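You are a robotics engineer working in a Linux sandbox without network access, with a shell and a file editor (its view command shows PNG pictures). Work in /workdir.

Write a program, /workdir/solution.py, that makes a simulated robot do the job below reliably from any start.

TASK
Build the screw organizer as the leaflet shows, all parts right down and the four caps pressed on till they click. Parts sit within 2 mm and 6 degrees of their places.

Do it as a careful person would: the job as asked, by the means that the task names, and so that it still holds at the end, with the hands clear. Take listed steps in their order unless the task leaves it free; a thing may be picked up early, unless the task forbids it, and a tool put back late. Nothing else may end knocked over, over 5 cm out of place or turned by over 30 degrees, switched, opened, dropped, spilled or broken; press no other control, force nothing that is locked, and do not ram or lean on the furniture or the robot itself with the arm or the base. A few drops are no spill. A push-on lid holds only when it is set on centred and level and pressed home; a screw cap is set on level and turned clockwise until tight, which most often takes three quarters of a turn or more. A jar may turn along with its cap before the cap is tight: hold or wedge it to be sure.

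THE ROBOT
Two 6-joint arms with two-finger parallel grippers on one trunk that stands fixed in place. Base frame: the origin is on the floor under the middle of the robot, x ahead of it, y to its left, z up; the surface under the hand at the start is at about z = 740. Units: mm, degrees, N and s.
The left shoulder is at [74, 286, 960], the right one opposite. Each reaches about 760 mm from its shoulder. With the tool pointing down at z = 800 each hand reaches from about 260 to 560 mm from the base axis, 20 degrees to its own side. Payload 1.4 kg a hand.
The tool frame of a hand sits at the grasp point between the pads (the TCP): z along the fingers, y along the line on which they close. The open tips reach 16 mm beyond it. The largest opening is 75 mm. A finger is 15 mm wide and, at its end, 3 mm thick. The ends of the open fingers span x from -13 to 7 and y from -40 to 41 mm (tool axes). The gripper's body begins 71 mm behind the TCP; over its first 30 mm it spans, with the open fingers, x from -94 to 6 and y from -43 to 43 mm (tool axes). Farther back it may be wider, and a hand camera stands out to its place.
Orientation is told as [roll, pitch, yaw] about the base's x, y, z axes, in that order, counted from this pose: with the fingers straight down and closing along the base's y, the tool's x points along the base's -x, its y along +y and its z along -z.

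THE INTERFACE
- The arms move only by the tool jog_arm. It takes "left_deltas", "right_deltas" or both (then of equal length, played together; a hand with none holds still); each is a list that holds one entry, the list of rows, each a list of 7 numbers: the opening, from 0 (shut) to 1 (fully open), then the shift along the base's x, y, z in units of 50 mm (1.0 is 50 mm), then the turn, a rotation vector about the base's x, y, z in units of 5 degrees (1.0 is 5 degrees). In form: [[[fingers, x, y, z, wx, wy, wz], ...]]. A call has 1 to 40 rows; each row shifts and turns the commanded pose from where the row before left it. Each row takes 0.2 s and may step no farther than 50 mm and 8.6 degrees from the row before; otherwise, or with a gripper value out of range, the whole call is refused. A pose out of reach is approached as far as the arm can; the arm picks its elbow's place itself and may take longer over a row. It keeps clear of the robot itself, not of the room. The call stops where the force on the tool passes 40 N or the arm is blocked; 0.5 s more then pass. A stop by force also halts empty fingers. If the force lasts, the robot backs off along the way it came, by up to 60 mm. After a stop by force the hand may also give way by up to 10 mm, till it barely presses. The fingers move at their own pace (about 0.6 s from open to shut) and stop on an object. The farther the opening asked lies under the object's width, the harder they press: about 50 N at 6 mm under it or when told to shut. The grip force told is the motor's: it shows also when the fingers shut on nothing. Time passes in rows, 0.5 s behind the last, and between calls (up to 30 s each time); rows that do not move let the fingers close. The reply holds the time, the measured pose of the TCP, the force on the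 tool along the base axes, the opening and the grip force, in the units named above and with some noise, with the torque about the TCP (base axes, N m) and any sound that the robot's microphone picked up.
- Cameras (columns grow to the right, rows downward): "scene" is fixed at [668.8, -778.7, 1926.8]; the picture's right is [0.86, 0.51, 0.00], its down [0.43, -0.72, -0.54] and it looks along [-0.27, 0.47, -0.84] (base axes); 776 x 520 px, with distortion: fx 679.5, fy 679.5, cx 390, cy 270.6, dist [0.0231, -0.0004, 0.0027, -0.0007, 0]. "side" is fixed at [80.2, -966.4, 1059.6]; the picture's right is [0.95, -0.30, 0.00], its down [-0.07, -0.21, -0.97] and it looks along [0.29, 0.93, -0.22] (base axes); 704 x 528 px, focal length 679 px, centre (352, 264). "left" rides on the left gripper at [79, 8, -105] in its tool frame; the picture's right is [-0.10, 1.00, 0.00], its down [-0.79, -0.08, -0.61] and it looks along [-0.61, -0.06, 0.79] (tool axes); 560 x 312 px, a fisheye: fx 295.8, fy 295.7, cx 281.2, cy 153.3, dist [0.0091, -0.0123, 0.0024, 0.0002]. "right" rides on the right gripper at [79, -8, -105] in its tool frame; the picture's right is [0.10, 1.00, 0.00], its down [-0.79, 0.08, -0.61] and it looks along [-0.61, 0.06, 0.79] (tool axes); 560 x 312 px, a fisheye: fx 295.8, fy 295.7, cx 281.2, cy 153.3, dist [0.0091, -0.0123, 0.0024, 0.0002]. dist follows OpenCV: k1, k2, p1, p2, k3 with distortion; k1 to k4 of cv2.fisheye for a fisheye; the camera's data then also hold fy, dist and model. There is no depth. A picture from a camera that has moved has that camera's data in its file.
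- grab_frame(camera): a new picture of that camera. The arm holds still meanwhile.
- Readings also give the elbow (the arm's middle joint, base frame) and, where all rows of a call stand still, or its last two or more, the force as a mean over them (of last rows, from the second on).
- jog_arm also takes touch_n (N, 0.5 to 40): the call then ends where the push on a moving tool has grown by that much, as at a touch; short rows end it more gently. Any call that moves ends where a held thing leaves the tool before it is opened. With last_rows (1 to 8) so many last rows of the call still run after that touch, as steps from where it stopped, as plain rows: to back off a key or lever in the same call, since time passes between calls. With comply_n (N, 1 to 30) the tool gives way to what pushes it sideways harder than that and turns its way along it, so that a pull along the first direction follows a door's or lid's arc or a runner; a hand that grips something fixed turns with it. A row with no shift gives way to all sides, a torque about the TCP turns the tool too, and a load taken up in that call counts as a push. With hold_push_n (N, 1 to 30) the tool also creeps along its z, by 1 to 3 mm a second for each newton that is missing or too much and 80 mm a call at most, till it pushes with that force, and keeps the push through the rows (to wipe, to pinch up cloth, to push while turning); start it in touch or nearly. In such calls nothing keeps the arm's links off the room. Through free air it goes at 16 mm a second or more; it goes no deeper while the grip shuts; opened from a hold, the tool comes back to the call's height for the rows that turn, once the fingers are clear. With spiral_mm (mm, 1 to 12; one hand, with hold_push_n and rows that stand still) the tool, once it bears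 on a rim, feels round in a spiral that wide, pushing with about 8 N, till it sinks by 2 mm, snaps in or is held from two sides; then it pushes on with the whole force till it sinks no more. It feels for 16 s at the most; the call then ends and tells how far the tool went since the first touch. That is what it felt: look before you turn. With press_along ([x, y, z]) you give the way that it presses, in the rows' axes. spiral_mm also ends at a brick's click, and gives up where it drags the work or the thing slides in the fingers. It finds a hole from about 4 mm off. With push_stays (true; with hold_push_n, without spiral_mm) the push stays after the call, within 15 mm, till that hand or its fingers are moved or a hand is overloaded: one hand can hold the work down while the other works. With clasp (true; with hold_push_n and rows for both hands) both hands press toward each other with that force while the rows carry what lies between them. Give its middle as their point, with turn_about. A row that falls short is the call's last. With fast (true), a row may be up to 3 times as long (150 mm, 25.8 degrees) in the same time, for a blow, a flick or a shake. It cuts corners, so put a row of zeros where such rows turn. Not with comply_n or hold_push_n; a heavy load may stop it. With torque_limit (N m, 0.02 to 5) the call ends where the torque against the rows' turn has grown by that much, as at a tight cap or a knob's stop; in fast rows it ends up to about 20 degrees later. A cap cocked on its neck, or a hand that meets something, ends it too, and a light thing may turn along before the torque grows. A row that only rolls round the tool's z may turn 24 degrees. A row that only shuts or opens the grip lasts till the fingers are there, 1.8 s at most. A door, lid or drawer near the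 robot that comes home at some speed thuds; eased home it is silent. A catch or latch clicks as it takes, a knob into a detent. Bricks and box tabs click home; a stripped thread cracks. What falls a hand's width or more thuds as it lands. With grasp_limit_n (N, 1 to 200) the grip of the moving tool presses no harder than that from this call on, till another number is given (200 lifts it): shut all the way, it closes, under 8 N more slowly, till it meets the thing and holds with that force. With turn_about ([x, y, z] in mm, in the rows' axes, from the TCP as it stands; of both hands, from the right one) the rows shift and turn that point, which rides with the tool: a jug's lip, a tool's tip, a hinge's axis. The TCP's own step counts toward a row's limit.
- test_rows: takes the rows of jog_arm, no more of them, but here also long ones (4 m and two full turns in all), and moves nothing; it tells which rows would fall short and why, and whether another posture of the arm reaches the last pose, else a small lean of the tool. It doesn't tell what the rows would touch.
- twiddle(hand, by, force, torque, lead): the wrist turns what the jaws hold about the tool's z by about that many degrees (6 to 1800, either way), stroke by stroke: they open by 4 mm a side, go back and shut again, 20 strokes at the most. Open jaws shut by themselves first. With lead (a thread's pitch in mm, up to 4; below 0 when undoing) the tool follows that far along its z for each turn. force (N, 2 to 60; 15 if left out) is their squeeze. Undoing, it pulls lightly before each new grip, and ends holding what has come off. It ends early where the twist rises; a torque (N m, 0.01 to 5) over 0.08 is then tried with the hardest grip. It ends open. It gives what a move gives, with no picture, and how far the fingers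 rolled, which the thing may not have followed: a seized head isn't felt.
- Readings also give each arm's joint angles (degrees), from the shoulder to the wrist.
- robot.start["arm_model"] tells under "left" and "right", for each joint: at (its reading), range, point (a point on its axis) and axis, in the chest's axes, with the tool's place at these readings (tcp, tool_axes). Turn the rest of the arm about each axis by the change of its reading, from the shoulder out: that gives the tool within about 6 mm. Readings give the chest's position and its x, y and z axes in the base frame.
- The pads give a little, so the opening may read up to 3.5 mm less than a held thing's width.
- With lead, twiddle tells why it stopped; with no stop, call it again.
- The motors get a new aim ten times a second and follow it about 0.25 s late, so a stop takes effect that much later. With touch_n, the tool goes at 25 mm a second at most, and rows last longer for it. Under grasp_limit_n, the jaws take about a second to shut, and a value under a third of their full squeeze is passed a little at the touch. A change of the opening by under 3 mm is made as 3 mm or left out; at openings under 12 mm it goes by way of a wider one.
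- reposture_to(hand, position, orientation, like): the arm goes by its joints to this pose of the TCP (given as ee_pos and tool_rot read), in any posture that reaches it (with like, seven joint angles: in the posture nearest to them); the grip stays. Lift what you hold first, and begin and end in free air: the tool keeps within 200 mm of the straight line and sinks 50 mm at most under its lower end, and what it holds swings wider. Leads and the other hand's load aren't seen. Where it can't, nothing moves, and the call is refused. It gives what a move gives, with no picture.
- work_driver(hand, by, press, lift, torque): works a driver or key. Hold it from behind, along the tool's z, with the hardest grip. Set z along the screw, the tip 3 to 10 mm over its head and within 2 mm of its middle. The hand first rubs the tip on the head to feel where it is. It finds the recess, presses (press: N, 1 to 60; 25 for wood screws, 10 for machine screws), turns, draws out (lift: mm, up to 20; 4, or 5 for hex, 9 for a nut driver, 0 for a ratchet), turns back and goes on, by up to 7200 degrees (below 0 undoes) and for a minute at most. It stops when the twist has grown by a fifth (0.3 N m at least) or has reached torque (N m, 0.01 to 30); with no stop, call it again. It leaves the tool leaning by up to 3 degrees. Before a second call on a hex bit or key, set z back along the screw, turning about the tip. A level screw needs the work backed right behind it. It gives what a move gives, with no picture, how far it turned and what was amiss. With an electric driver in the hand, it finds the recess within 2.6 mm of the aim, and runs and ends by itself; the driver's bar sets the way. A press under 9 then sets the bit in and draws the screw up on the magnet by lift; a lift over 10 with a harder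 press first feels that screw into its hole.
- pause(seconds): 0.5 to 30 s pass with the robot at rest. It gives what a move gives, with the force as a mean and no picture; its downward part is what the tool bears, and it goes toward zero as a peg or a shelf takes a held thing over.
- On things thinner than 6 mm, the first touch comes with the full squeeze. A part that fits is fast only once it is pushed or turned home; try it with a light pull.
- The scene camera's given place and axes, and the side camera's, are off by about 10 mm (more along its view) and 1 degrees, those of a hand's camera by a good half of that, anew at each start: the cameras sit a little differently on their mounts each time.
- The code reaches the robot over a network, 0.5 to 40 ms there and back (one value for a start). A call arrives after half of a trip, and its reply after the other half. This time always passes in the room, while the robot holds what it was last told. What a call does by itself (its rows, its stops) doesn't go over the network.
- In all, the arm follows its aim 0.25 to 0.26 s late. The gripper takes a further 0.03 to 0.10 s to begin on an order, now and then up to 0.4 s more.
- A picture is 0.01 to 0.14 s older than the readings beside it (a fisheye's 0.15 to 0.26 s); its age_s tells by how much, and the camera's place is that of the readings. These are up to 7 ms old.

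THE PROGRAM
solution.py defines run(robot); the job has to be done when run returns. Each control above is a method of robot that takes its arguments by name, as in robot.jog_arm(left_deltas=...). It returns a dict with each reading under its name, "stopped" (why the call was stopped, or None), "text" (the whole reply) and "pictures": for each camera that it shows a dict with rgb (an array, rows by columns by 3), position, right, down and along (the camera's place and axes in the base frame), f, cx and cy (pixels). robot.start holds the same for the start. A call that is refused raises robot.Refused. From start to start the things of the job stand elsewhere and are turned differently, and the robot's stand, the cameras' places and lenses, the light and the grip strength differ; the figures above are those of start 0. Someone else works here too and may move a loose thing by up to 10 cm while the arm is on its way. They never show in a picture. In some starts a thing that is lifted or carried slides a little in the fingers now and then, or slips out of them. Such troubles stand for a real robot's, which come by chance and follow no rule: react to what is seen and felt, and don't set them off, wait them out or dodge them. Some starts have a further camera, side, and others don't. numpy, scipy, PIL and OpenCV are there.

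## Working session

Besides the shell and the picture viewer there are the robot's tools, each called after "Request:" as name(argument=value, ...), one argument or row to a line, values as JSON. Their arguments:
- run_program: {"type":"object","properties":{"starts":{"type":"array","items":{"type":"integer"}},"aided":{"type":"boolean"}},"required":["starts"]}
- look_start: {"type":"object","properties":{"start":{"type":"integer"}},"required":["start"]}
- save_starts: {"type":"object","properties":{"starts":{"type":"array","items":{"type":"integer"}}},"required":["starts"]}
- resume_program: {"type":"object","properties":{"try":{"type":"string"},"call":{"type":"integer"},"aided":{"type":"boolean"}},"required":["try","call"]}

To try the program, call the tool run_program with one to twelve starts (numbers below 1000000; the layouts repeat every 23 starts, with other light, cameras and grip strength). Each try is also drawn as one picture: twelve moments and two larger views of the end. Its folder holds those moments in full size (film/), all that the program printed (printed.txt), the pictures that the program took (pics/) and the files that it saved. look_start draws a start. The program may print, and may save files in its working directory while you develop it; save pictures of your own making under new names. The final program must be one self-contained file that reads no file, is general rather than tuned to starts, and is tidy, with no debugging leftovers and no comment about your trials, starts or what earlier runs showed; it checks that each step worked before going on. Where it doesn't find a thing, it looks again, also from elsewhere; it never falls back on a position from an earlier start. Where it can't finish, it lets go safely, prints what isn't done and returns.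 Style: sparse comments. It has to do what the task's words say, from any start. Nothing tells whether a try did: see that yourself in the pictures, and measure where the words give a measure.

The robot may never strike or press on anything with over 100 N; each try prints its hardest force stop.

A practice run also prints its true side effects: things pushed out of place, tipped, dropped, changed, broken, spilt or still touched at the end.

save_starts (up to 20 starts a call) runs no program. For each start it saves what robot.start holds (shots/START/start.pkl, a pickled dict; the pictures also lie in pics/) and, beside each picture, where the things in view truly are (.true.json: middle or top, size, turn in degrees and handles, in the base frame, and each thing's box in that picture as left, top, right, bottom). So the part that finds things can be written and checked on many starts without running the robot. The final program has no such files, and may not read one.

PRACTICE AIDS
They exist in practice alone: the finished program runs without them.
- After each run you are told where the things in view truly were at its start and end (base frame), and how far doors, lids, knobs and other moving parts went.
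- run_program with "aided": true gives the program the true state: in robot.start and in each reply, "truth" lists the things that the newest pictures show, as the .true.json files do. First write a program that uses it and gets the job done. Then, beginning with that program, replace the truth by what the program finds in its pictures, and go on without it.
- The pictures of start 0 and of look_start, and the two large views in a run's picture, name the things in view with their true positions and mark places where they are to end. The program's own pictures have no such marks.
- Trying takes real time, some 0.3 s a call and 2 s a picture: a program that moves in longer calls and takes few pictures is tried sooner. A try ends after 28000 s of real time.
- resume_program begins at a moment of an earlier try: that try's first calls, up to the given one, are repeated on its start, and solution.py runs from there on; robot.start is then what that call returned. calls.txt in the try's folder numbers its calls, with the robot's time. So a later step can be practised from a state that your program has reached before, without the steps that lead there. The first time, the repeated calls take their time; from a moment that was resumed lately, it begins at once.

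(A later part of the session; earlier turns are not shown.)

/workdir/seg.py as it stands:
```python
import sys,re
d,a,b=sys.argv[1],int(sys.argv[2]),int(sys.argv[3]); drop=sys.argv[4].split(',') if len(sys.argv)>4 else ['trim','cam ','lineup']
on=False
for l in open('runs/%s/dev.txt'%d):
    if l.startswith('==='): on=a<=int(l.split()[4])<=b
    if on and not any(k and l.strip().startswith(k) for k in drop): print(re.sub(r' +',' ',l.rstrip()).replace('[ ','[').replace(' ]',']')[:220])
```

```bash
cd /workdir && cat src/d_arm.py
```

```text
# ---------------------------------------------------------------- arm kinematics

SHOULDER, UPPER, FORE, KINK, WRIST = 20.0, 264.0, 252.2, 13.76 * DEG, 74.0
TCP_IN_WRIST = np.array([44.0, 0, 166.2])
FLIP = np.array([-1, 1, -1])
TABLE_HEIGHT = 740


class Chain:
    """Six joints: swing, shoulder, elbow, wrist pitch, wrist lean and tool roll (radians, robot's base frame)."""

    def __init__(self, model, chest, side):
        self.root = np.array([*np.add(model['point'][0], chest)[:2], model['point'][1][2] + chest[2]])
        self.sign, self.zero = np.array([side, 1, 1, 1, side, side]), np.array([0, 0, 0, 0, 90, 0])
        ends = (np.delete(np.array(model['range']), 2, 0).T - self.zero) * self.sign * DEG
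        self.low, self.high = ends.min(0), ends.max(0)
        self.low[2], self.low[4], self.high[4] = KINK + 10.5 * DEG, -84 * DEG, 84 * DEG

    def links(self, q, stretch=np.zeros(6)):
        """Frames of the upper arm, the forearm, the wrist and the tool."""
        a, b, c, d, e, f = np.moveaxis(np.asarray(q) / DEG, -1, 0)
        upper = pose(self.root) @ turn(Z, a) @ shift(X, SHOULDER + stretch[..., 0]) @ turn(Y, b)
        fore = upper @ shift(Z, UPPER + stretch[..., 1]) @ turn(Y, c - KINK / DEG)
        wrist = fore @ shift(Z, FORE + stretch[..., 2]) @ turn(Y, d + KINK / DEG) @ pose(WRIST * Z + stretch[..., 3:])
        return upper, fore, wrist, wrist @ turn(X, e) @ turn(Z, f) @ pose(TCP_IN_WRIST)

    def tool(self, q):
        return self.links(q)[3]

    def solve(self, T, least_bend=0):
        """Joint angles for tool poses; one that needs a straighter elbow is drawn in toward the shoulder."""
        R = T[..., :3, :3]
        w = T[..., :3, 3] - R @ TCP_IN_WRIST - self.root
        swing = np.arctan2(w[..., 1], w[..., 0])
        c, s = np.cos(swing)[..., None], np.sin(swing)[..., None]
        out, across, up = c * R[..., 0, :] + s * R[..., 1, :], c * R[..., 1, :] - s * R[..., 0, :], R[..., 2, :]
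        pitch = np.arctan2(out[..., 2], up[..., 2]) % (2 * np.pi)
        r, z = norm(w[..., :2]) - SHOULDER - WRIST * np.sin(pitch), w[..., 2] - WRIST * np.cos(pitch)
        bend = np.arccos(np.clip((r * r + z * z - UPPER ** 2 - FORE ** 2) / (2 * UPPER * FORE), -1, np.cos(least_bend)))
        shoulder = np.arctan2(r, z) - np.arctan2(FORE * np.sin(bend), UPPER + FORE * np.cos(bend))
        return np.stack([swing, shoulder, bend + KINK, pitch - shoulder - bend - KINK,
                         -np.arcsin(np.clip(across[..., 2], -1, 1)), np.arctan2(across[..., 0], across[..., 1])], -1)

    def room(self, q):
        """Degrees left to the nearest joint limit or to a nearly straight elbow."""
        return np.minimum((q - self.low) * [1, 1, 0.5, 1, 1, 1], self.high - q).min(-1) / DEG

    @staticmethod
    def load(q):
        """About what gravity puts on each joint, in N m."""
        pitch = q[..., 1:4].sum(-1)
        wrist = np.sin(pitch) * (1.05 + 0.71 * np.cos(q[..., 4]))
        elbow = wrist + 5.7 * np.sin(q[..., 1] + q[..., 2] - KINK)
        none = np.zeros_like(pitch)
        return np.stack([none, elbow + 9.45 * np.sin(q[..., 1]), elbow, wrist, 0.71 * np.sin(q[..., 4]) * np.cos(pitch), none], -1)


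def told_pose(place, angles):
    T = pose(place)
    T[:3, :3] = Rotation.from_euler('xyz', angles, degrees=True).as_matrix() * FLIP
    return T


def read_pose(reply, hand):
    return told_pose(reply[hand + '_ee_pos'], reply[hand + '_tool_rot'])


class Calibration:
    """A Kalman filter for all that sets the true arm off from its readings, fed by its own camera.

    The rows of x: the stand, joint zeros, sag, play taken up by gravity, link lengths, the camera's mount,
    and joint errors that hold only near the present posture.
    """

    def __init__(self, chain, mount):
        self.chain, self.nominal_mount = chain, mount
        self.kit = pose([450, 0, TABLE_HEIGHT])
        lengths, angles = np.ones(6), np.full(6, DEG)
        both = np.r_[lengths[:3], angles[:3]]
        self.x = np.array([both * [0, 0, 0, 0, -.6, 0], 0 * angles, angles * [0, .055, .025, .08, .02, 0],
                           angles * [0, 0, 0, .16, .14, 0], 0 * lengths, 0 * both, 0 * angles])
        self.sd = np.array([both * [20, 20, 3, .4, .6, 1.2], angles * [.01, .7, .7, 2.2, 2.2, 2.6],
                            angles * [0, .03, .03, .08, .06, 0], angles * [0, 0, 0, .08, .08, 0], lengths,
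                            both * [6, 6, 7, .6, .6, .7], angles * [.04, .03, .03, .08, .1, .06]])
        self.P = np.diag(self.sd.ravel() ** 2)

    def _offsets(self, q, x):
        load = self.chain.load(q)
        return x[..., 1, :] + x[..., 2, :] * load + x[..., 3, :] * np.tanh(5 * load) + x[..., 6, :]

    def _stand(self, x):
        root = pose(self.chain.root)
        return inv(self.kit) @ nudge(root, x[..., 0, :]) @ inv(root)

    @property
    def stand(self):
        return self._stand(self.x)

    def links(self, q, x=None):
        x = self.x if x is None else x
        stand = self._stand(x)
        return [stand @ T for T in self.chain.links(q + self._offsets(q, x), x[..., 4, :])]

    def tool(self, q):
        return self.links(q)[3]

    def mount(self, x=None):
        return nudge(self.nominal_mount, (self.x if x is None else x)[..., 5, :])

    def rough(self, T, least_bend=0):
        """Joint angles for tool poses, good to a millimetre or two."""
        q = self.chain.solve(inv(self.stand) @ T, least_bend)
        return q - self._offsets(q, self.x)

    def solve(self, T):
        aim = T
        for _ in range(4):
            q = self.rough(aim, 13 * DEG)
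            aim = nudge(aim, gap(T, self.tool(q)))
        return q

    def predict(self, measure):
        """A pose as a function of the state: its value, covariance and Jacobian."""
        steps = np.maximum(self.sd.ravel(), 1e-6) * 1e-3
        poses = measure(self.x + np.vstack([0 * steps, np.diag(steps)]).reshape(-1, *self.x.shape))
        J = (gap(poses[1:], poses[0]) / steps[:, None]).T
        cov = J @ self.P @ J.T
        return poses[0], cov + np.diag(np.diag(cov)) * 0.05 ** 2 + spread(0.12, 0.02), J

    def update(self, T, cov, J, fit):
        pull = np.linalg.inv(cov)
        gain = self.P @ J.T @ pull
        self.x = self.x + (gain @ gap(fit.T, T)).reshape(self.x.shape)
        self.P = self.P - gain @ (cov - fit.cov) @ gain.T
        self.P = (self.P + self.P.T) / 2

    def slide(self, offset):
        self.kit = self.kit @ offset
        self.P = self.P + np.diag((self.sd * np.r_[0.1, [0.02] * 5, 1][:, None]).ravel() ** 2)

    def drift(self, travel):
        keep = np.ones_like(self.x)
        keep[6] = 0.9 * np.exp(-abs(travel) / (8 * DEG))
        self.x = self.x * keep
        keep = keep.ravel()
        self.P = self.P * np.outer(keep, keep) + np.diag((1 - keep ** 2 + 0.002 ** 2) * self.sd.ravel() ** 2)


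# ---------------------------------------------------------------- driving one arm

PLAY = np.array([.18, .07, .035, .05, .1, .08]) * DEG
FRICTION = np.array([.38, .2, .15, .62, .66, .75]) * DEG
FRICTION_PER_LOAD = np.array([0, .125, .125, .2, .65, 0]) * DEG
BIAS_PER_LOAD = np.array([0, -.022, -.03, -.04, -.43, 0]) * DEG
LAG = np.array([.06, .06, .06, .18, .14, .14])
PULSE_START = np.array([.24, .72, .7, .48, .42, .38]) * DEG
PULSE_YIELD = np.array([.54, .67, .85, .51, .5, .49])
PULSE_SCATTER = np.array([.08, .17, .25, .14, .08, .08]) * DEG
STIFFNESS = np.array([80, 80, 80, 10, 10, 10])
SHOULDER_JOINT = np.eye(6)[1]
ROW_S, ROW_MM, ROW_DEG = 0.2, 48, 8.3
ROW_UNIT, ROW_GRAIN = np.repeat([50, 5 * DEG], 3), np.repeat([0.1, 0.01 * DEG], 3)


class Arm:
    """Joint-space control through jog_arm.

    read is what the motors tell, q the links' angles behind the play, and aim what was commanded. To move a
    joint, its aim is set past its friction; at rest the aim lies where friction holds the joint fast.
    """

    def __init__(self, robot, hand):
        start = robot.start
        self.robot, self.hand, self.side = robot, hand, 1 if hand == 'left' else -1
        self.chain = Chain(start['arm_model'][hand], start['chest position'], -self.side)
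        self.lens = View(start['pictures'][hand])
        self.model = Calibration(self.chain, inv(read_pose(start, hand)) @ self.lens.told)
        self.read = self._motors(start)
        self.q, self.aim, self.command = self.read.copy(), self.read.copy(), None
        self.bias, self.friction = self.unhindered = np.zeros(6), FRICTION
        self.opening = self.asked = min(start[hand + '_opening'], FULL_OPEN)
        self.part = self.grip = self.planned = self.width = self.other = None
        self.clicks = self.misses = 0
        self.anchored = False

    @property
    def tool(self):
        return self.model.tool(self.q)

    @property
    def gape(self):
        return max(self.opening, self.asked)

    def bodies(self, q=None):
        links = self.model.links(self.q if q is None else q)
        return gripper(links[3], self.opening, FINGER_SEEN) + [Body(s, T) for s, T in zip(LINKS, links)]

    def points(self, q, opening):
        """Points on the fingers, on the rest of the hand with the wrist, and on the arm, at postures q."""
        upper, fore, wrist, tool = self.model.links(q)
        return (move(tool, finger_points(opening)),
                np.concatenate([move(tool, PALM.skin(12)), move(wrist, LINKS[2].skin(24))], -2),
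                np.concatenate([move(upper, LINKS[0].skin(36)), move(fore, LINKS[1].skin(36))], -2))

    def _motors(self, reply):
        """The motors' angles that agree best with the rounded pose and joint readings."""
        T = read_pose(reply, self.hand)
        q = self.chain.solve(T)
        joints = (np.delete(reply[self.hand + '_joint angles'], 2) - self.chain.zero) * self.chain.sign * DEG
        J = slopes(lambda q: gap(self.chain.tool(q), T) / np.repeat([1, DEG], 3), q) * DEG
        return q + np.linalg.solve(J.T @ J + np.eye(6), np.clip(joints - q, -0.3 * DEG, 0.3 * DEG))

    def take(self, read, path=()):
        """Takes a new reading, reached by way of the given motor angles."""
        before = self.q
        for row in [*path, read]:
            self.q = np.clip(self.q, row - PLAY, row + PLAY)
        self.read = read
        if len(path):
            self.model.drift(self.q - before)
        if self.part is not None:
            self.part.T = self.tool @ self.grip

    def _lead(self, q, way):
        """How far the aim lies from the motors' angles q while they move that way, or rest (way 0)."""
        load = self.chain.load(q)
        return self.bias + BIAS_PER_LOAD * load + way * (self.friction + FRICTION_PER_LOAD * abs(load))

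    def _learn(self, missing, way):
        missing = np.clip(missing, -0.6 * DEG, 0.6 * DEG)
        self.bias = np.clip(self.bias + 0.1 * missing, -0.6 * DEG, 0.6 * DEG)
        self.friction = np.clip(self.friction + 0.08 * missing * way, FRICTION - 0.3 * DEG, FRICTION + 0.4 * DEG)

    def _row(self, T):
        """The row to a commanded pose, rounded as the robot rounds it, so that no error adds up."""
        step = np.round(gap(T, self.command) / ROW_GRAIN) * ROW_GRAIN
        self.command = nudge(self.command, step)
        return [float(self.asked / FULL_OPEN), *(step / ROW_UNIT).tolist()]

    def _anchor(self):
        """Sets the robot's commanded pose to where the arm is, as rows tell only changes of it."""
        T = self.chain.tool(self.read)
        place, angles = T[:3, 3].round(1), Rotation.from_matrix(T[:3, :3] * FLIP).as_euler('xyz', degrees=True).round(1)
        self.aim, self.command = self.read, told_pose(place, angles)
        try:
            self.robot.reposture_to(hand=self.hand, position=place.tolist(), orientation=angles.tolist())
            self.anchored = True
        except self.robot.Refused as refusal:
            note('ANCHOR', refusal)

    def send(self, aims):
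        """Commands a list of joint aims, one to a row, splitting rows that are too long. Gives the new reading."""
        if not self.anchored:
            self._anchor()
        rows, last = [], self.aim
        for aim in np.clip(aims, self.chain.low + 0.01, self.chain.high - 0.01):
            mm, degrees = apart(self.chain.tool(aim), self.chain.tool(last))
            n = int(max(mm / ROW_MM, degrees / ROW_DEG)) + 1
            rows += list(last + np.outer(np.arange(1, n + 1) / n, aim - last))
            last = aim
        for batch in batches(np.array(rows), 40):
            deltas = [[self._row(T) for T in self.chain.tool(batch)]]
            self.anchored = False
            reply = self.robot.jog_arm(**{self.hand + '_deltas': deltas})
            self.aim = batch[-1]
            self.clicks += 'snap' in reply['text'] or 'click' in reply['text']
            for arm in (self, self.other):
                arm.opening = reply[arm.hand + '_opening']
            self.other.take(self.other._motors(reply))
            self.force = np.array(reply.get(self.hand + '_mean force', reply[self.hand + '_ft_force']))
            extra = [l for l in reply['text'].split('\n') if not l.startswith(('left_', 'right_', 'chest', 'time_s')) and 'joints allow' not in l]
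            if extra: note('TEXT', self.hand, extra)
            if reply['stopped'] or 'short by' in reply['text']:
                self.aim, self.other.anchored = self._motors(reply), False
                self.take(self.aim, [self.aim])
                raise Stopped(f'the {self.hand} arm was stopped: {reply["stopped"] or "out of reach"}')
            self.anchored = True
        return self._motors(reply)

    def follow(self, path, free=True):
        """Moves the links along joint angles, one to a row. Unless free, the tool may meet something."""
        path = np.where(abs(np.asarray(path) - self.q).max(0) < 0.1 * DEG, self.q, path)
        steps = np.diff(np.vstack([self.q, path]), axis=0)
        ways = np.array(list(itertools.accumulate(np.sign(steps.round(7)), lambda old, new: np.where(new, new, old))))
        motors = np.where(ways, path + ways * PLAY, self.read)
        aims = motors + self._lead(path, ways) + LAG / ROW_S * np.vstack([steps[1:] + steps[:-1], 0 * steps[:1]]) / 2
        far = (abs(motors - self.read).max(0) > 0.6 * DEG) & free
        read = self.send([*aims, aims[-1], aims[-1]] + [motors[-1] + self._lead(path[-1], 0)] * free)
        self._learn(far * (motors[-1] - read), ways[-1])
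        self.take(read, np.where(far, motors + read - motors[-1], read))

    def travel(self, waypoints):
        """A smooth move through joint waypoints."""
        dense = interpolate([self.q, *waypoints], 1.0)
        tool = self.chain.tool(dense)
        mm, degrees = apart(tool[1:], tool[:-1])
        rows = np.r_[0, np.cumsum(np.max([mm / 40, degrees / 7.5, abs(np.diff(dense, axis=0)).max(1) / (9 * DEG)], 0))]
        self.bias, self.friction = self.unhindered
        self.follow(resample(dense, rows, ease(int(rows[-1] + 2.5)) * rows[-1]))
        note('    travel', self.hand, (self.q - dense[-1]) / DEG, self.bias / DEG, (self.friction - FRICTION) / DEG)
        miss = abs(self.q - dense[-1]).max() / DEG - 1 / (dense[-1, 2] - KINK)
        self.anchored &= miss < 0.7
        if miss > 2.5:
            raise Trouble(f'the {self.hand} arm was held up')
        self.unhindered = self.bias, self.friction

    def line(self, T, speed=50, free=True):
        """A straight move of the tool to the pose T; tells whether it got there."""
        d = gap(T, self.tool)
        n = int(max(norm(d[:3]) / speed, norm(d[3:]) / DEG / 15) / ROW_S + 2.5)
        self.bias, self.friction = self.unhindered
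        self.follow(self.model.solve(nudge(self.tool, np.outer(ease(n), d))), free)
        if free: note('    line', self.hand, gap(self.tool, T)[:3])
        return apart(self.tool, T)[0] < 6 + 2.5 / (self.q[2] - KINK)

    def pulse(self, step):
        """A small step of some joints, by a short push past their friction."""
        way, before = np.sign(step), self.read
        wanted = np.where(way, self.q + step + way * PLAY - before, 0)
        push = before + self._lead(before, way) + way * PULSE_START + wanted / PULSE_YIELD
        read = self.send([push, before + wanted + self._lead(before, 0)])
        stuck = (read - before) * way < 0.03 * DEG
        self._learn(abs(way) * (wanted + before - read) / PULSE_YIELD + stuck * way * 0.15 * DEG, way)
        self.take(read, [read])

    def trim(self, errors, tries):
        """Small steps of as few joints as will do, until all errors(tool pose) are under 1 or nearly as small as they get."""
        for count in range(tries):
            error = errors(self.tool)
            worst, options = abs(error).max(), []
            A = slopes(lambda q: errors(self.model.tool(q)), self.q)
            for use in grid(*[(0, 1)] * 6)[1:]:
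                step = -np.linalg.solve((A * use).T @ (A * use) + np.eye(6) / DEG ** 2, (A * use).T @ error)
                scatter = norm(A.T) * use * (PULSE_SCATTER + 0.2 * abs(step))
                left = norm(A @ step + error) ** 2
                if left < 0.7 * error @ error:
                    options.append((left + scatter @ scatter, step))
            expected, step = min(options, key=lambda option: option[0], default=(np.inf, None))
            if worst < 1 or step is None or worst < 1.9 and expected > 0.9 * error @ error:
                return count
            if abs(step).max() > 0.9 * DEG:
                self.follow(self.q + np.outer(ease(3), step))
            else:
                self.pulse(step)
            note('   trim', error, step / DEG)
        return tries

    def reach(self, T, speed=50, within=1.0):
        """A straight move that ends within so many millimetres and degrees."""
        if apart(self.tool, T)[0] < 4 or self.line(T, speed):
            self.trim(lambda tool: gap(tool, T) / np.repeat([within, within * DEG], 3), 4)
        if apart(self.tool, T)[0] > within + 4.5:
            raise Trouble(f'the {self.hand} hand has met something')

    def drag(self, way, mm):
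        """Slides a heavy thing over the table, with a force that grows for as long as it hardly follows."""
        start, force, gone = self.tool[:3, 3], 12, 0
        while gone < mm and force < 30 and self.opening > 6 and apart(*self.chain.tool(np.array([self.aim, self.read])))[0] < 85:
            self.press(force * way, self.tool[:3, 3])
            before, gone = gone, (self.tool[:3, 3] - start) @ unit(way * [1, 1, 0])
            note('  drag', force, self.tool[:3, 3] - start, gap(self.chain.tool(self.aim), self.chain.tool(self.read))[:3], self.force, self.opening)
            force += 2 * (gone - before < 5)
        self.rest(4)

    def dip(self, angle, free):
        """Lowers or raises the tool by the shoulder alone, while friction holds all other joints still."""
        self.follow(self.q + np.outer(ease(5), angle * SHOULDER_JOINT), free)

    def press(self, force, point, rows=3):
        """Pushes with a force through a point, by setting the aim as far off as the joints' springs need."""
        local = move(inv(self.tool), point)
        give = slopes(lambda q: move(self.model.tool(q), local[None])[:, 0], self.q).T @ force / 1000 / STIFFNESS
        aim = self.read + give + self._lead(self.read, np.clip(give / (0.5 * DEG), -1, 1))
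        self.take(self.send([*(self.aim + np.outer(np.arange(1, rows + 1) / rows, aim - self.aim)), aim, aim]))

    def rest(self, rows=1):
        aim = self.read + self._lead(self.read, 0)
        self.take(self.send(self.aim + np.outer(np.arange(1, rows + 1) / rows, aim - self.aim)))

    def set_fingers(self, opening):
        self.asked = float(np.clip(opening, 0, FULL_OPEN))
        self.take(self.send([self.aim] * 2))


def slopes(function, q):
    values = function(q + np.vstack([np.zeros(6), np.eye(6) * 1e-4]))
    return (values[1:] - values[0]).T / 1e-4


def ease(n):
    """Fractions of a move at the ends of n rows, slow at the start and slower at the end."""
    speed = np.minimum(np.minimum((np.arange(n) + 1) / 2, (np.arange(n, 0, -1) - 0.4) / 2.6), 1)
    return np.cumsum(speed) / speed.sum()


def resample(path, marks, at):
    return np.stack([np.interp(at, marks, column) for column in np.transpose(path)], 1)


def interpolate(waypoints, degrees):
    lengths = abs(np.diff(waypoints, axis=0)).max(1) / DEG + 1e-6
    marks = np.r_[0, np.cumsum(lengths)]
    return resample(waypoints, marks, np.union1d(np.arange(0, marks[-1], degrees), marks))
```

```bash
cd /workdir && python seg.py 026_start158 553 553 'trim,cam ,travel,line ' | cut -c1-230 | head -190
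```

```text
=== step 8 call 553 t 790.9 real 2698 cpu 158
kit [-0.08 0.06 0. -0. 0. -0.03] q 0.85 n 609
costs long wall [[7.3, 14.4], [15.1, 21.8]] [[1, 1], [0, 0]]
holds long wall 21.9 [('left', [14.0, 0.0, 26.0], [-0.38, 0.0, -0.92]), ('right', [-12.0, -0.0, -20.0], [-0.26, 0.0, 0.97])]
 sight [0.11 -0.53 -0.1 0.26 -0.67 0.08] q 0.85 n 192
 sight [0.17 0.18 -0.02 0.29 -0.14 0.3] q 0.83 n 221
 closed 5.1 6.0 [-0.04 0. 0.23 0. -0.15 0.]
 regrip [-0.01 0.44 -0.27 -0.35 -0.2 0.87] q 0.74 n 115 grip [-0.05 0.44 -0.04 -0.35 -0.34 0.87]
holds long wall 14.1 [('left', [14.0, -0.0, 26.0], [-0.39, 0.0, -0.92]), ('right', [-12.0, -0.0, -20.0], [-0.26, 0.0, 0.97])]
 meet [4.6 2.53 0.22 0.35 -0.2 -1.5] q 0.68 n 67
 meet [0.02 0.19 -0.02 -0.07 -0.19 0.17] q 0.73 n 84
 closed 5.1 6.0 [0.19 0. 0.78 0. -0.1 0.]
 regrip [0.1 0.16 -0.15 0. 0.15 -0.19] q 0.64 n 31 grip [0.29 0.16 0.63 0. 0.05 -0.19]
holds long wall 1.7 [('right', [-12.0, -0.0, -21.0], [-0.26, 0.0, 0.97])]
 watcher [1.23 1.55] 20 own 2.91
 regrip [3.04 0.37 -3.43 -0. 1.67 -0.72] q 0.68 n 65 grip [3.33 0.53 -2.79 -0. 1.72 -0.91]
 bundle [0.69 0.78 0.8] [3.02 0.24 -3.39 0.07 1.78 -0.88] [0.25 0.48 -0.07 -0.35 0.13 -0.13] [-0.11 0.32 0.04 -0.08 -0.27 -0.4]
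 lineup [1.2 77.62 0.35 34.99 14.8 17.01 0.91 0.13 0.34]
 bundle [0.73 0.74 0.83] [4.17 -0.9 -3.1 -1.21 1.43 -1.28] [0.25 0.32 -0.06 -0.17 0.14 -0.35] [-0.1 0.24 0.02 -0.18 -0.31 -0.19]
 lineup [1.53 -4.52 0.62 -3.36 -0.83 -0.98 -0.06 -0.35 -0.2]
 bundle [0.69 0.74 0.8] [6.56 -1.07 -2.2 -1.64 1.91 -1.04] [0.15 0.43 -0.13 -0.16 0.13 0.03] [-0.1 0.17 0.04 -0.2 -0.34 -0.17]
 lineup [2.5 -8.38 1.01 -3.96 -0.84 -1.06 -0.08 -0.61 -0.09]
 bundle [0.71 0.75 0.82] [6.26 -0.95 -2.71 -1.98 1.44 -0.9] [0.13 0.51 -0.09 -0.38 0.12 0.08] [-0.09 0.15 0.02 -0.24 -0.39 -0.31]
 lineup [-2.53 -3.95 -0.93 -3.84 0.91 -1.1 -0.81 -0.9 -0.13]
 bundle [0.71 0.73 0.81] [6.44 -1.04 -2.64 -1.96 1.54 -0.91] [0.16 0.47 -0.08 -0.38 0.14 0.13] [-0.12 0.15 0.03 -0.17 -0.37 -0.24]
 lineup [-0.45 1.6 -0.14 0.61 0.66 -0.23 -0.36 -0.69 0.05]
 bundle [0.72 0.72 0.83] [6.67 -1.22 -2.35 -2.11 1.09 -0.81] [0.14 0.5 -0.09 -0.33 0.09 -0.03] [-0.09 0.14 0.02 -0.19 -0.37 -0.16]
 DIP long wall 0 0 felt 0.9 seen 0.5 [-0.61 8.94 -0.49] [0. 0.]
 bundle [0.7 0.7 0.82] [6.7 -1.26 -2.33 -2.12 0.97 -0.75] [0.17 0.4 -0.06 -0.33 0.1 -0.24] [-0.11 0.13 0.02 -0.28 -0.36 -0.13]
 DIP long wall 0 0 felt 0.5 seen 0.5 [-0.64 9.01 -0.47] [0. 0.]
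 lineup [-0.55 0.42 -0.15 -1.89 0.97 -0.77 -0.71 -0.68 -0.12]
 bundle [0.72 0.74 0.82] [6.75 -1.02 -2.65 -1.92 1.55 -0.95] [0.15 0.38 -0.1 -0.23 0.15 0.04] [-0.11 0.12 0.03 -0.17 -0.36 -0.33]
 lineup [1.14 0.46 0.47 1.61 0.41 0.1 -0.12 -0.62 0.18]
 bundle [0.71 0.7 0.82] [7.49 -1.3 -1.67 -2.05 0.72 -0.81] [0.24 0.28 -0.07 -0.18 0.23 -0.06] [-0.11 0.12 0.02 -0.17 -0.38 -0.3]
 lineup [2.14 2.63 0.9 -2.11 0.43 -0.64 -0.43 -0.37 -0.31]
 bundle [0.7 0.72 0.83] [6.06 -1.11 -2.83 -2.16 0.66 -0.66] [0.13 0.52 -0.11 -0.41 0.11 -0.04] [-0.12 0.14 0.02 -0.19 -0.41 -0.21]
 lineup [-2.87 -1.31 -1.09 -1.28 0.77 -0.78 -0.63 -0.62 0.03]
 bundle [0.7 0.68 0.83] [6.19 -1.47 -2.23 -2.01 0.7 -0.57] [0.1 0.55 -0.09 -0.53 0.09 -0.03] [-0.15 0.13 0.01 -0.2 -0.44 -0.33]
 lineup [-0.77 2.76 -0.29 0.95 0.13 -0.28 -0.17 -0.13 0.02]
 bundle [0.71 0.68 0.82] [6.72 -1.35 -1.97 -2.14 0.85 -0.71] [0.18 0.43 -0.05 -0.42 0.18 0.04] [-0.12 0.11 0.01 -0.19 -0.39 -0.21]
 lineup [0.88 -2.18 0.32 1.26 -0.05 0.52 0.23 -0.29 0.2]
 bundle [0.72 0.68 0.82] [7.06 -1.37 -2.87 -1.69 0.77 -0.64] [0.14 0.39 -0.06 -0.36 0.22 -0.19] [-0.08 0.09 0.03 -0.18 -0.41 -0.25]
 DIP long wall 0 1 felt 0.8 seen -0.3 [1.06 9.6 0.32] [-0.05 -0.05]
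 bundle [0.72 0.69 0.82] [7.08 -1.49 -3.05 -1.52 0.63 -0.58] [0.21 0.42 -0.06 -0.4 0.26 -0.1] [-0.08 0.1 0.03 -0.13 -0.39 -0.19]
 DIP long wall 0 1 felt -0.3 seen -0.7 [1.01 9.81 0.67] [-0.05 -0.05]
 lineup [1.14 13.65 0.44 7.46 -0.13 0.22 0.14 0.44 0.25]
 bundle [0.71 0.69 0.82] [6.62 -1.29 -2.48 -1.93 1.15 -0.8] [0.28 0.36 -0.02 -0.38 0.4 -0.15] [-0.08 0.12 0.01 -0.2 -0.35 -0.23]
 lineup [0.4 -3.1 0.12 -1.88 -1.11 -0.31 0.33 -0.22 -0.18]
 bundle [0.71 0.66 0.83] [6.67 -1.11 -2.3 -1.92 1.13 -0.85] [0.3 0.32 -0. -0.33 0.33 0.02] [-0.11 0.11 0.03 -0.22 -0.38 -0.04]
 lineup [0.63 -2.88 0.22 -1.03 -0.88 -0.15 0.3 -0.47 -0.09]
 bundle [0.73 0.7 0.83] [7.7 -1.24 -2.13 -1.59 0.71 -0.87] [0.34 0.18 -0.05 -0.06 0.33 -0.52] [-0.13 0.11 0.03 -0.2 -0.42 -0.22]
 lineup [1.68 5.35 0.68 1.58 -0.61 -0.69 -0.03 -0.15 -0.07]
 bundle [0.7 0.66 0.82] [6.26 -1.25 -2.53 -1.92 0.74 -0.66] [0.15 0.45 -0.05 -0.44 0.14 -0.05] [-0.12 0.09 0.03 -0.18 -0.37 -0.33]
 lineup [-3.97 -3.22 -1.57 -2.6 -0.38 -0.73 -0.14 -0.48 -0.16]
 bundle [0.73 0.67 0.82] [7.94 -1.44 -2.55 -0.83 0.83 -0.67] [0.29 0.24 -0.04 -0.16 0.29 -0.22] [-0.09 0.1 0.02 -0.28 -0.33 -0.1]
 lineup [3.86 21.96 1.59 10.38 0.22 -1.09 -0.55 0.67 0.37]
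 bundle [0.69 0.68 0.83] [5.94 -1.83 -1.9 -1.98 0.53 -0.44] [0.33 0.12 0.02 -0.03 0.21 -0.36] [-0.06 0.09 0.02 -0.24 -0.31 -0.25]
 bundle [0.7 0.66 0.82] [6.32 -1.51 -2.67 -2.17 0.63 -0.54] [0.22 0.52 -0.04 -0.51 0.13 0.38] [-0.08 0.09 0.02 -0.17 -0.34 -0.39]
 DIP long wall 0 2 felt 1.3 seen 0.1 [-4.23 5.92 -0.15] [-0.05 -0.05]
 bundle [0.71 0.68 0.82] [7.19 -1.72 -3.72 -0.58 -0.32 -0.36] [0.25 0.32 -0.01 -0.28 0.21 -0.03] [-0.11 0.09 0.02 -0.17 -0.39 -0.35]
 DIP long wall 0 2 felt 2.2 seen -0.7 [-3.64 7.13 0.69] [-0.05 -0.05]
 watcher [1.22 1.43 1.59] 23 own 2.55
 regrip [-1.34 -0.06 1.9 -0.42 0.48 -0.09] q 0.57 n 107 grip [5.75 -1.51 -1.92 -1. 0.16 -0.44]
 bundle [0.57 0.65 0.82] [5.67 -1.87 -1.91 -0.9 0.21 -0.45] [0.31 0.26 0. -0.29 0.32 0.24] [0.05 0.15 0.06 0.02 -0.38 0.03]
 lineup [-4.03 -3.79 -1.56 -4.88 -0.81 -2. -0.49 0.29 -0.29]
 bundle [0.58 0.63 0.82] [7.75 -1.06 -1.56 -1.13 -0.37 -0.8] [0.04 0.23 0.05 -0.23 -0.06 -0.04] [0.06 0.16 0.06 -0.06 -0.37 -0.17]
 lineup [2.57 -7.39 1.06 -2.1 0.32 -0.42 -0.3 -0.54 0.15]
 bundle [0.64 0.64 0.82] [7.8 -1.16 -2.57 -1.04 -1.42 -0.55] [0.14 -0.1 0.08 0.16 0. -0.6] [0.05 0.19 0.04 -0.08 -0.35 -0.26]
 lineup [-2.75 5.74 -1.01 -2.15 1.72 -1.1 -1.15 -0.54 -0.31]
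 bundle [0.62 0.61 0.82] [8.12 -1.35 -2.85 -1.07 -1.43 -0.52] [0.12 0.03 0.02 -0.01 0.11 -0.1] [0.08 0.2 0.02 -0.03 -0.31 -0.12]
 lineup [-0.12 -0.45 0.01 -1.36 1.84 0.41 -0.58 -0.67 -0.04]
 bundle [0.64 0.66 0.83] [7.92 -1.22 -2.46 -0.99 -0.92 -0.59] [0.11 0.1 0.04 -0.11 0.09 0.35] [0.09 0.19 0.01 -0.02 -0.29 -0.3]
 DIP long wall 0 3 felt -1.3 seen -0.0 [0.32 5.43 0.04] [-0.05 -0.05]
 bundle [0.64 0.66 0.83] [8.4 -1.05 -2.95 -1.06 -0.91 -0.63] [0.12 0.15 0.06 -0.17 0.1 0.2] [0.08 0.19 0.01 -0.02 -0.31 -0.27]
 DIP long wall 0 3 felt 1.5 seen 0.0 [0.47 5.53 -0.04] [-0.05 -0.05]
 lineup [0.54 0.72 0.24 0.38 -0.67 -1.15 -0.19 -0.39 0.04]
 bundle [0.63 0.66 0.82] [8.08 -1.26 -2.27 -0.85 -0.88 -0.57] [0.14 0.09 0.02 -0.08 0.1 0.34] [0.09 0.2 -0. -0.01 -0.28 -0.28]
 DIP long wall 0 4 felt -0.9 seen 0.1 [0.6 5.77 -0.05] [-0.05 -0.05]
 bundle [0.63 0.66 0.83] [8.05 -1.22 -2.26 -0.86 -0.8 -0.58] [0.16 0.13 0.03 -0.15 0.16 0.32] [0.11 0.18 -0. -0.02 -0.25 -0.28]
 DIP long wall 0 4 felt 0.2 seen 0.4 [0.61 5.73 -0.38] [-0.05 -0.05]
 lineup [0.68 3.28 0.28 1.6 -1.23 -1.51 -0.11 -0.22 0.05]
 bundle [0.63 0.69 0.83] [7.77 -1.3 -1.64 -0.94 -0.7 -0.6] [0.23 -0.23 0.07 0.35 0.28 -0.27] [0.13 0.2 0. -0.02 -0.24 -0.16]
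 lineup [0.63 -2.47 0.25 -1.03 -0.85 -0.74 0.05 -0.32 -0.04]
 bundle [0.64 0.69 0.83] [8.41 -1.22 -2.7 -0.98 -1.52 -0.56] [0.21 -0.23 -0. 0.29 0.23 -0.38] [0.07 0.19 0. -0.13 -0.26 -0.1]
 lineup [-1.77 4.71 -0.64 0.09 1.19 -0.68 -0.76 -0.38 -0.06]
 bundle [0.62 0.64 0.83] [8.42 -1.44 -2.54 -1. -1.95 -0.47] [0.11 -0.16 0.01 0.22 0.1 -0.43] [0.07 0.19 0.01 -0.12 -0.28 -0.18]
 lineup [-0.12 2.48 0.01 1.15 1.64 -0.06 -0.69 -0.45 0.17]
 bundle [0.61 0.65 0.83] [7.93 -1.2 -1.99 -0.97 -0.65 -0.66] [0.13 -0.2 0.05 0.32 0.11 -0.1] [0.08 0.2 -0.01 -0.11 -0.26 -0.18]
 lineup [0.83 -5.18 0.3 2.38 -0.81 -0.45 0.16 -0.51 0.5]
 bundle [0.63 0.7 0.82] [8.25 -1.31 -2.22 -1.06 -1.6 -0.5] [0.11 0.1 0.02 -0.13 0.12 0.28] [0.04 0.21 0. -0.11 -0.32 -0.22]
 lineup [-0.33 4.13 -0.09 -1.54 1.25 0.06 -0.49 -0.36 -0.31]
 bundle [0.64 0.7 0.82] [8.41 -1.23 -2.58 -1.02 -1.73 -0.56] [0.08 0.07 0.01 -0.07 0.07 0.2] [0.04 0.2 -0.01 -0.1 -0.32 -0.22]
 bundle [0.63 0.66 0.82] [8.36 -1.29 -2.1 -0.95 -1.46 -0.6] [0.05 0.08 0.01 -0.1 0.02 0.2] [0.05 0.2 -0.02 -0.05 -0.29 -0.23]
 DIP long wall 0 5 felt -0.6 seen 0.2 [-0.57 5.77 -0.25] [-0.05 -0.05]
 bundle [0.65 0.67 0.82] [8.13 -1.34 -1.97 -0.97 -1.53 -0.58] [0.12 0.1 0. -0.13 0.13 0.29] [0.08 0.2 -0.01 -0.07 -0.26 -0.24]
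 DIP long wall 0 5 felt 0.1 seen 0.3 [-0.78 5.71 -0.27] [-0.05 -0.05]
TROUBLE the long wall does not go in
kit [-2.39 0.6 0. -0. 0. 0.34] q 0.84 n 798
KIT SLID
```

```bash
cd /workdir && cat jj.py strip.py pics.py st.py; ls runs/026_start158 | head -30; sed -n 580,625p runs/026_start158/calls.txt | cut -c1-160
```

```text
"""jj.py run from to: joint aims and readings of each jog."""
from env import *
start,calls=load_calls('/workdir/runs/'+sys.argv[1]); a,b=int(sys.argv[2]),int(sys.argv[3]); full=len(sys.argv)>4
arms={h:Arm(Fake(start),h) for h in('left','right')}; cmd={}
for i,(n,k,r) in enumerate(calls[:b]):
    if n=='reposture_to':
        cmd[k['hand']]=told_pose(k['position'],k['orientation'])
        if i>=a: print(i,'anchor',k['hand'],r if isinstance(r,Exception) else r.get(k['hand']+'_joint angles'))
    if n=='jog_arm' and isinstance(r,dict):
        h='left' if 'left_deltas' in k else 'right'; A=arms[h]; aims=[]
        for row in k[h+'_deltas'][0]:
            cmd[h]=nudge(cmd[h],np.array(row[1:])*ROW_UNIT); aims.append(A.chain.solve(cmd[h])/DEG)
        if i>=a:
            if full: print(np.array(aims))
            q=(np.delete(r[h+'_joint angles'],2)-A.chain.zero)*A.chain.sign
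            print(i,h[0],len(aims),'t%.1f'%r['time_s'],'aim',aims[-1].round(1),'read',q,'F',r[h+'_ft_force'],r[h+'_opening'],[l[:90] for l in r['text'].split('\n') if 'heard' in l or 'stopped' in l or 'allow' in l or 'short' in l] or '')
    elif i>=a and n=='grab_frame': print(i,'pic',k['camera'])
"""strip.py run from to [cols]: the pictures taken between two calls, with moves listed."""
from env import *
start,calls=load_calls('/workdir/runs/'+sys.argv[1]); a,b=int(sys.argv[2]),int(sys.argv[3]); ims=[]
for i in range(a,min(b,len(calls))):
    n,k,r=calls[i]
    if n=='grab_frame':
        im=cv2.imdecode(r['pictures'][k['camera']]['rgb'],1); im=cv2.resize(im,(560,312)); cv2.putText(im,'%d %s'%(i,k['camera']),(4,14),0,.5,(255,255,0),1); ims.append(im)
    elif n=='jog_arm' and isinstance(r,dict) and len(sys.argv)<6:
        h='left' if 'left_deltas' in k else 'right'
        print(i,h[0],len(k[h+'_deltas'][0]),'t',r['time_s'],r[h+'_ee_pos'],r[h+'_tool_rot'],'F',r[h+'_ft_force'],r[h+'_opening'],[l for l in r['text'].split('\n') if 'heard' in l or 'stopped' in l] or '')
c=int(sys.argv[4]) if len(sys.argv)>4 else 2
ims+=[0*ims[0]]*(-len(ims)%c); save('a',np.vstack([np.hstack(ims[i:i+c]) for i in range(0,len(ims),c)]))
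"""pics.py run cols n1 n2 ...: the pictures of those calls (first picture at or after each)."""
from env import *
start,calls=load_calls('/workdir/runs/'+sys.argv[1]); c=int(sys.argv[2]); ims=[]
for a in sys.argv[3:]:
    i=int(a)
    while calls[i][0]!='grab_frame': i+=1
    n,k,r=calls[i]; im=cv2.imdecode(r['pictures'][k['camera']]['rgb'],1); im=cv2.resize(im,(560,312)); cv2.putText(im,'%d %s'%(i,k['camera']),(4,14),0,.5,(255,255,0),1); ims.append(im)
ims+=[0*ims[0]]*(-len(ims)%c); save('a',np.vstack([np.hstack(ims[i:i+c]) for i in range(0,len(ims),c)]))
from env import *
def state(name,n):
    st=pickle.load(open('/workdir/runs/%s/state%d.pkl'%(name,n),'rb')); b=Builder(Fake(st['start']))
    G=dict(globals()); exec(open('/workdir/dev/full.py').read(),G); G['load_state'](b,st); return b
calls.pkl
calls.txt
dev.txt
film
film.png
pics
printed.txt
solution.py
state100.pkl
state1037.pkl
state1228.pkl
state1232.pkl
state1242.pkl
state1343.pkl
state1348.pkl
state1408.pkl
state143.pkl
state1539.pkl
state1616.pkl
state1727.pkl
state1799.pkl
state182.pkl
state220.pkl
state254.pkl
state28.pkl
state285.pkl
state426.pkl
state458.pkl
state503.pkl
state553.pkl
580 865.4 s jog_arm
581 865.4 s grab_frame
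582 865.5 s grab_frame
583 868.7 s jog_arm
584 869.7 s jog_arm
585 870.8 s jog_arm
586 870.8 s grab_frame
587 870.9 s grab_frame
588 872.2 s jog_arm
589 873.1 s jog_arm
590 874.0 s jog_arm
591 874.1 s grab_frame
592 874.1 s grab_frame
593 875.3 s jog_arm
594 876.5 s jog_arm
595 877.4 s jog_arm
596 877.4 s grab_frame
597 877.5 s grab_frame
598 878.6 s jog_arm
599 879.6 s jog_arm
600 880.5 s jog_arm
601 881.4 s jog_arm
602 881.5 s grab_frame
603 881.5 s grab_frame
604 883.7 s jog_arm
605 883.8 s grab_frame
606 883.8 s grab_frame
607 886.0 s jog_arm
608 886.0 s grab_frame
609 886.0 s grab_frame
610 888.4 s jog_arm
611 889.4 s jog_arm
612 889.4 s grab_frame
613 889.4 s grab_frame
614 890.8 s jog_arm
615 891.7 s jog_arm
616 892.6 s jog_arm
617 893.6 s jog_arm
618 894.5 s jog_arm
619 894.5 s grab_frame
620 894.6 s grab_frame
621 895.9 s jog_arm
622 895.9 s grab_frame
623 895.9 s grab_frame
624 897.1 s jog_arm
625 898.1 s jog_arm
```

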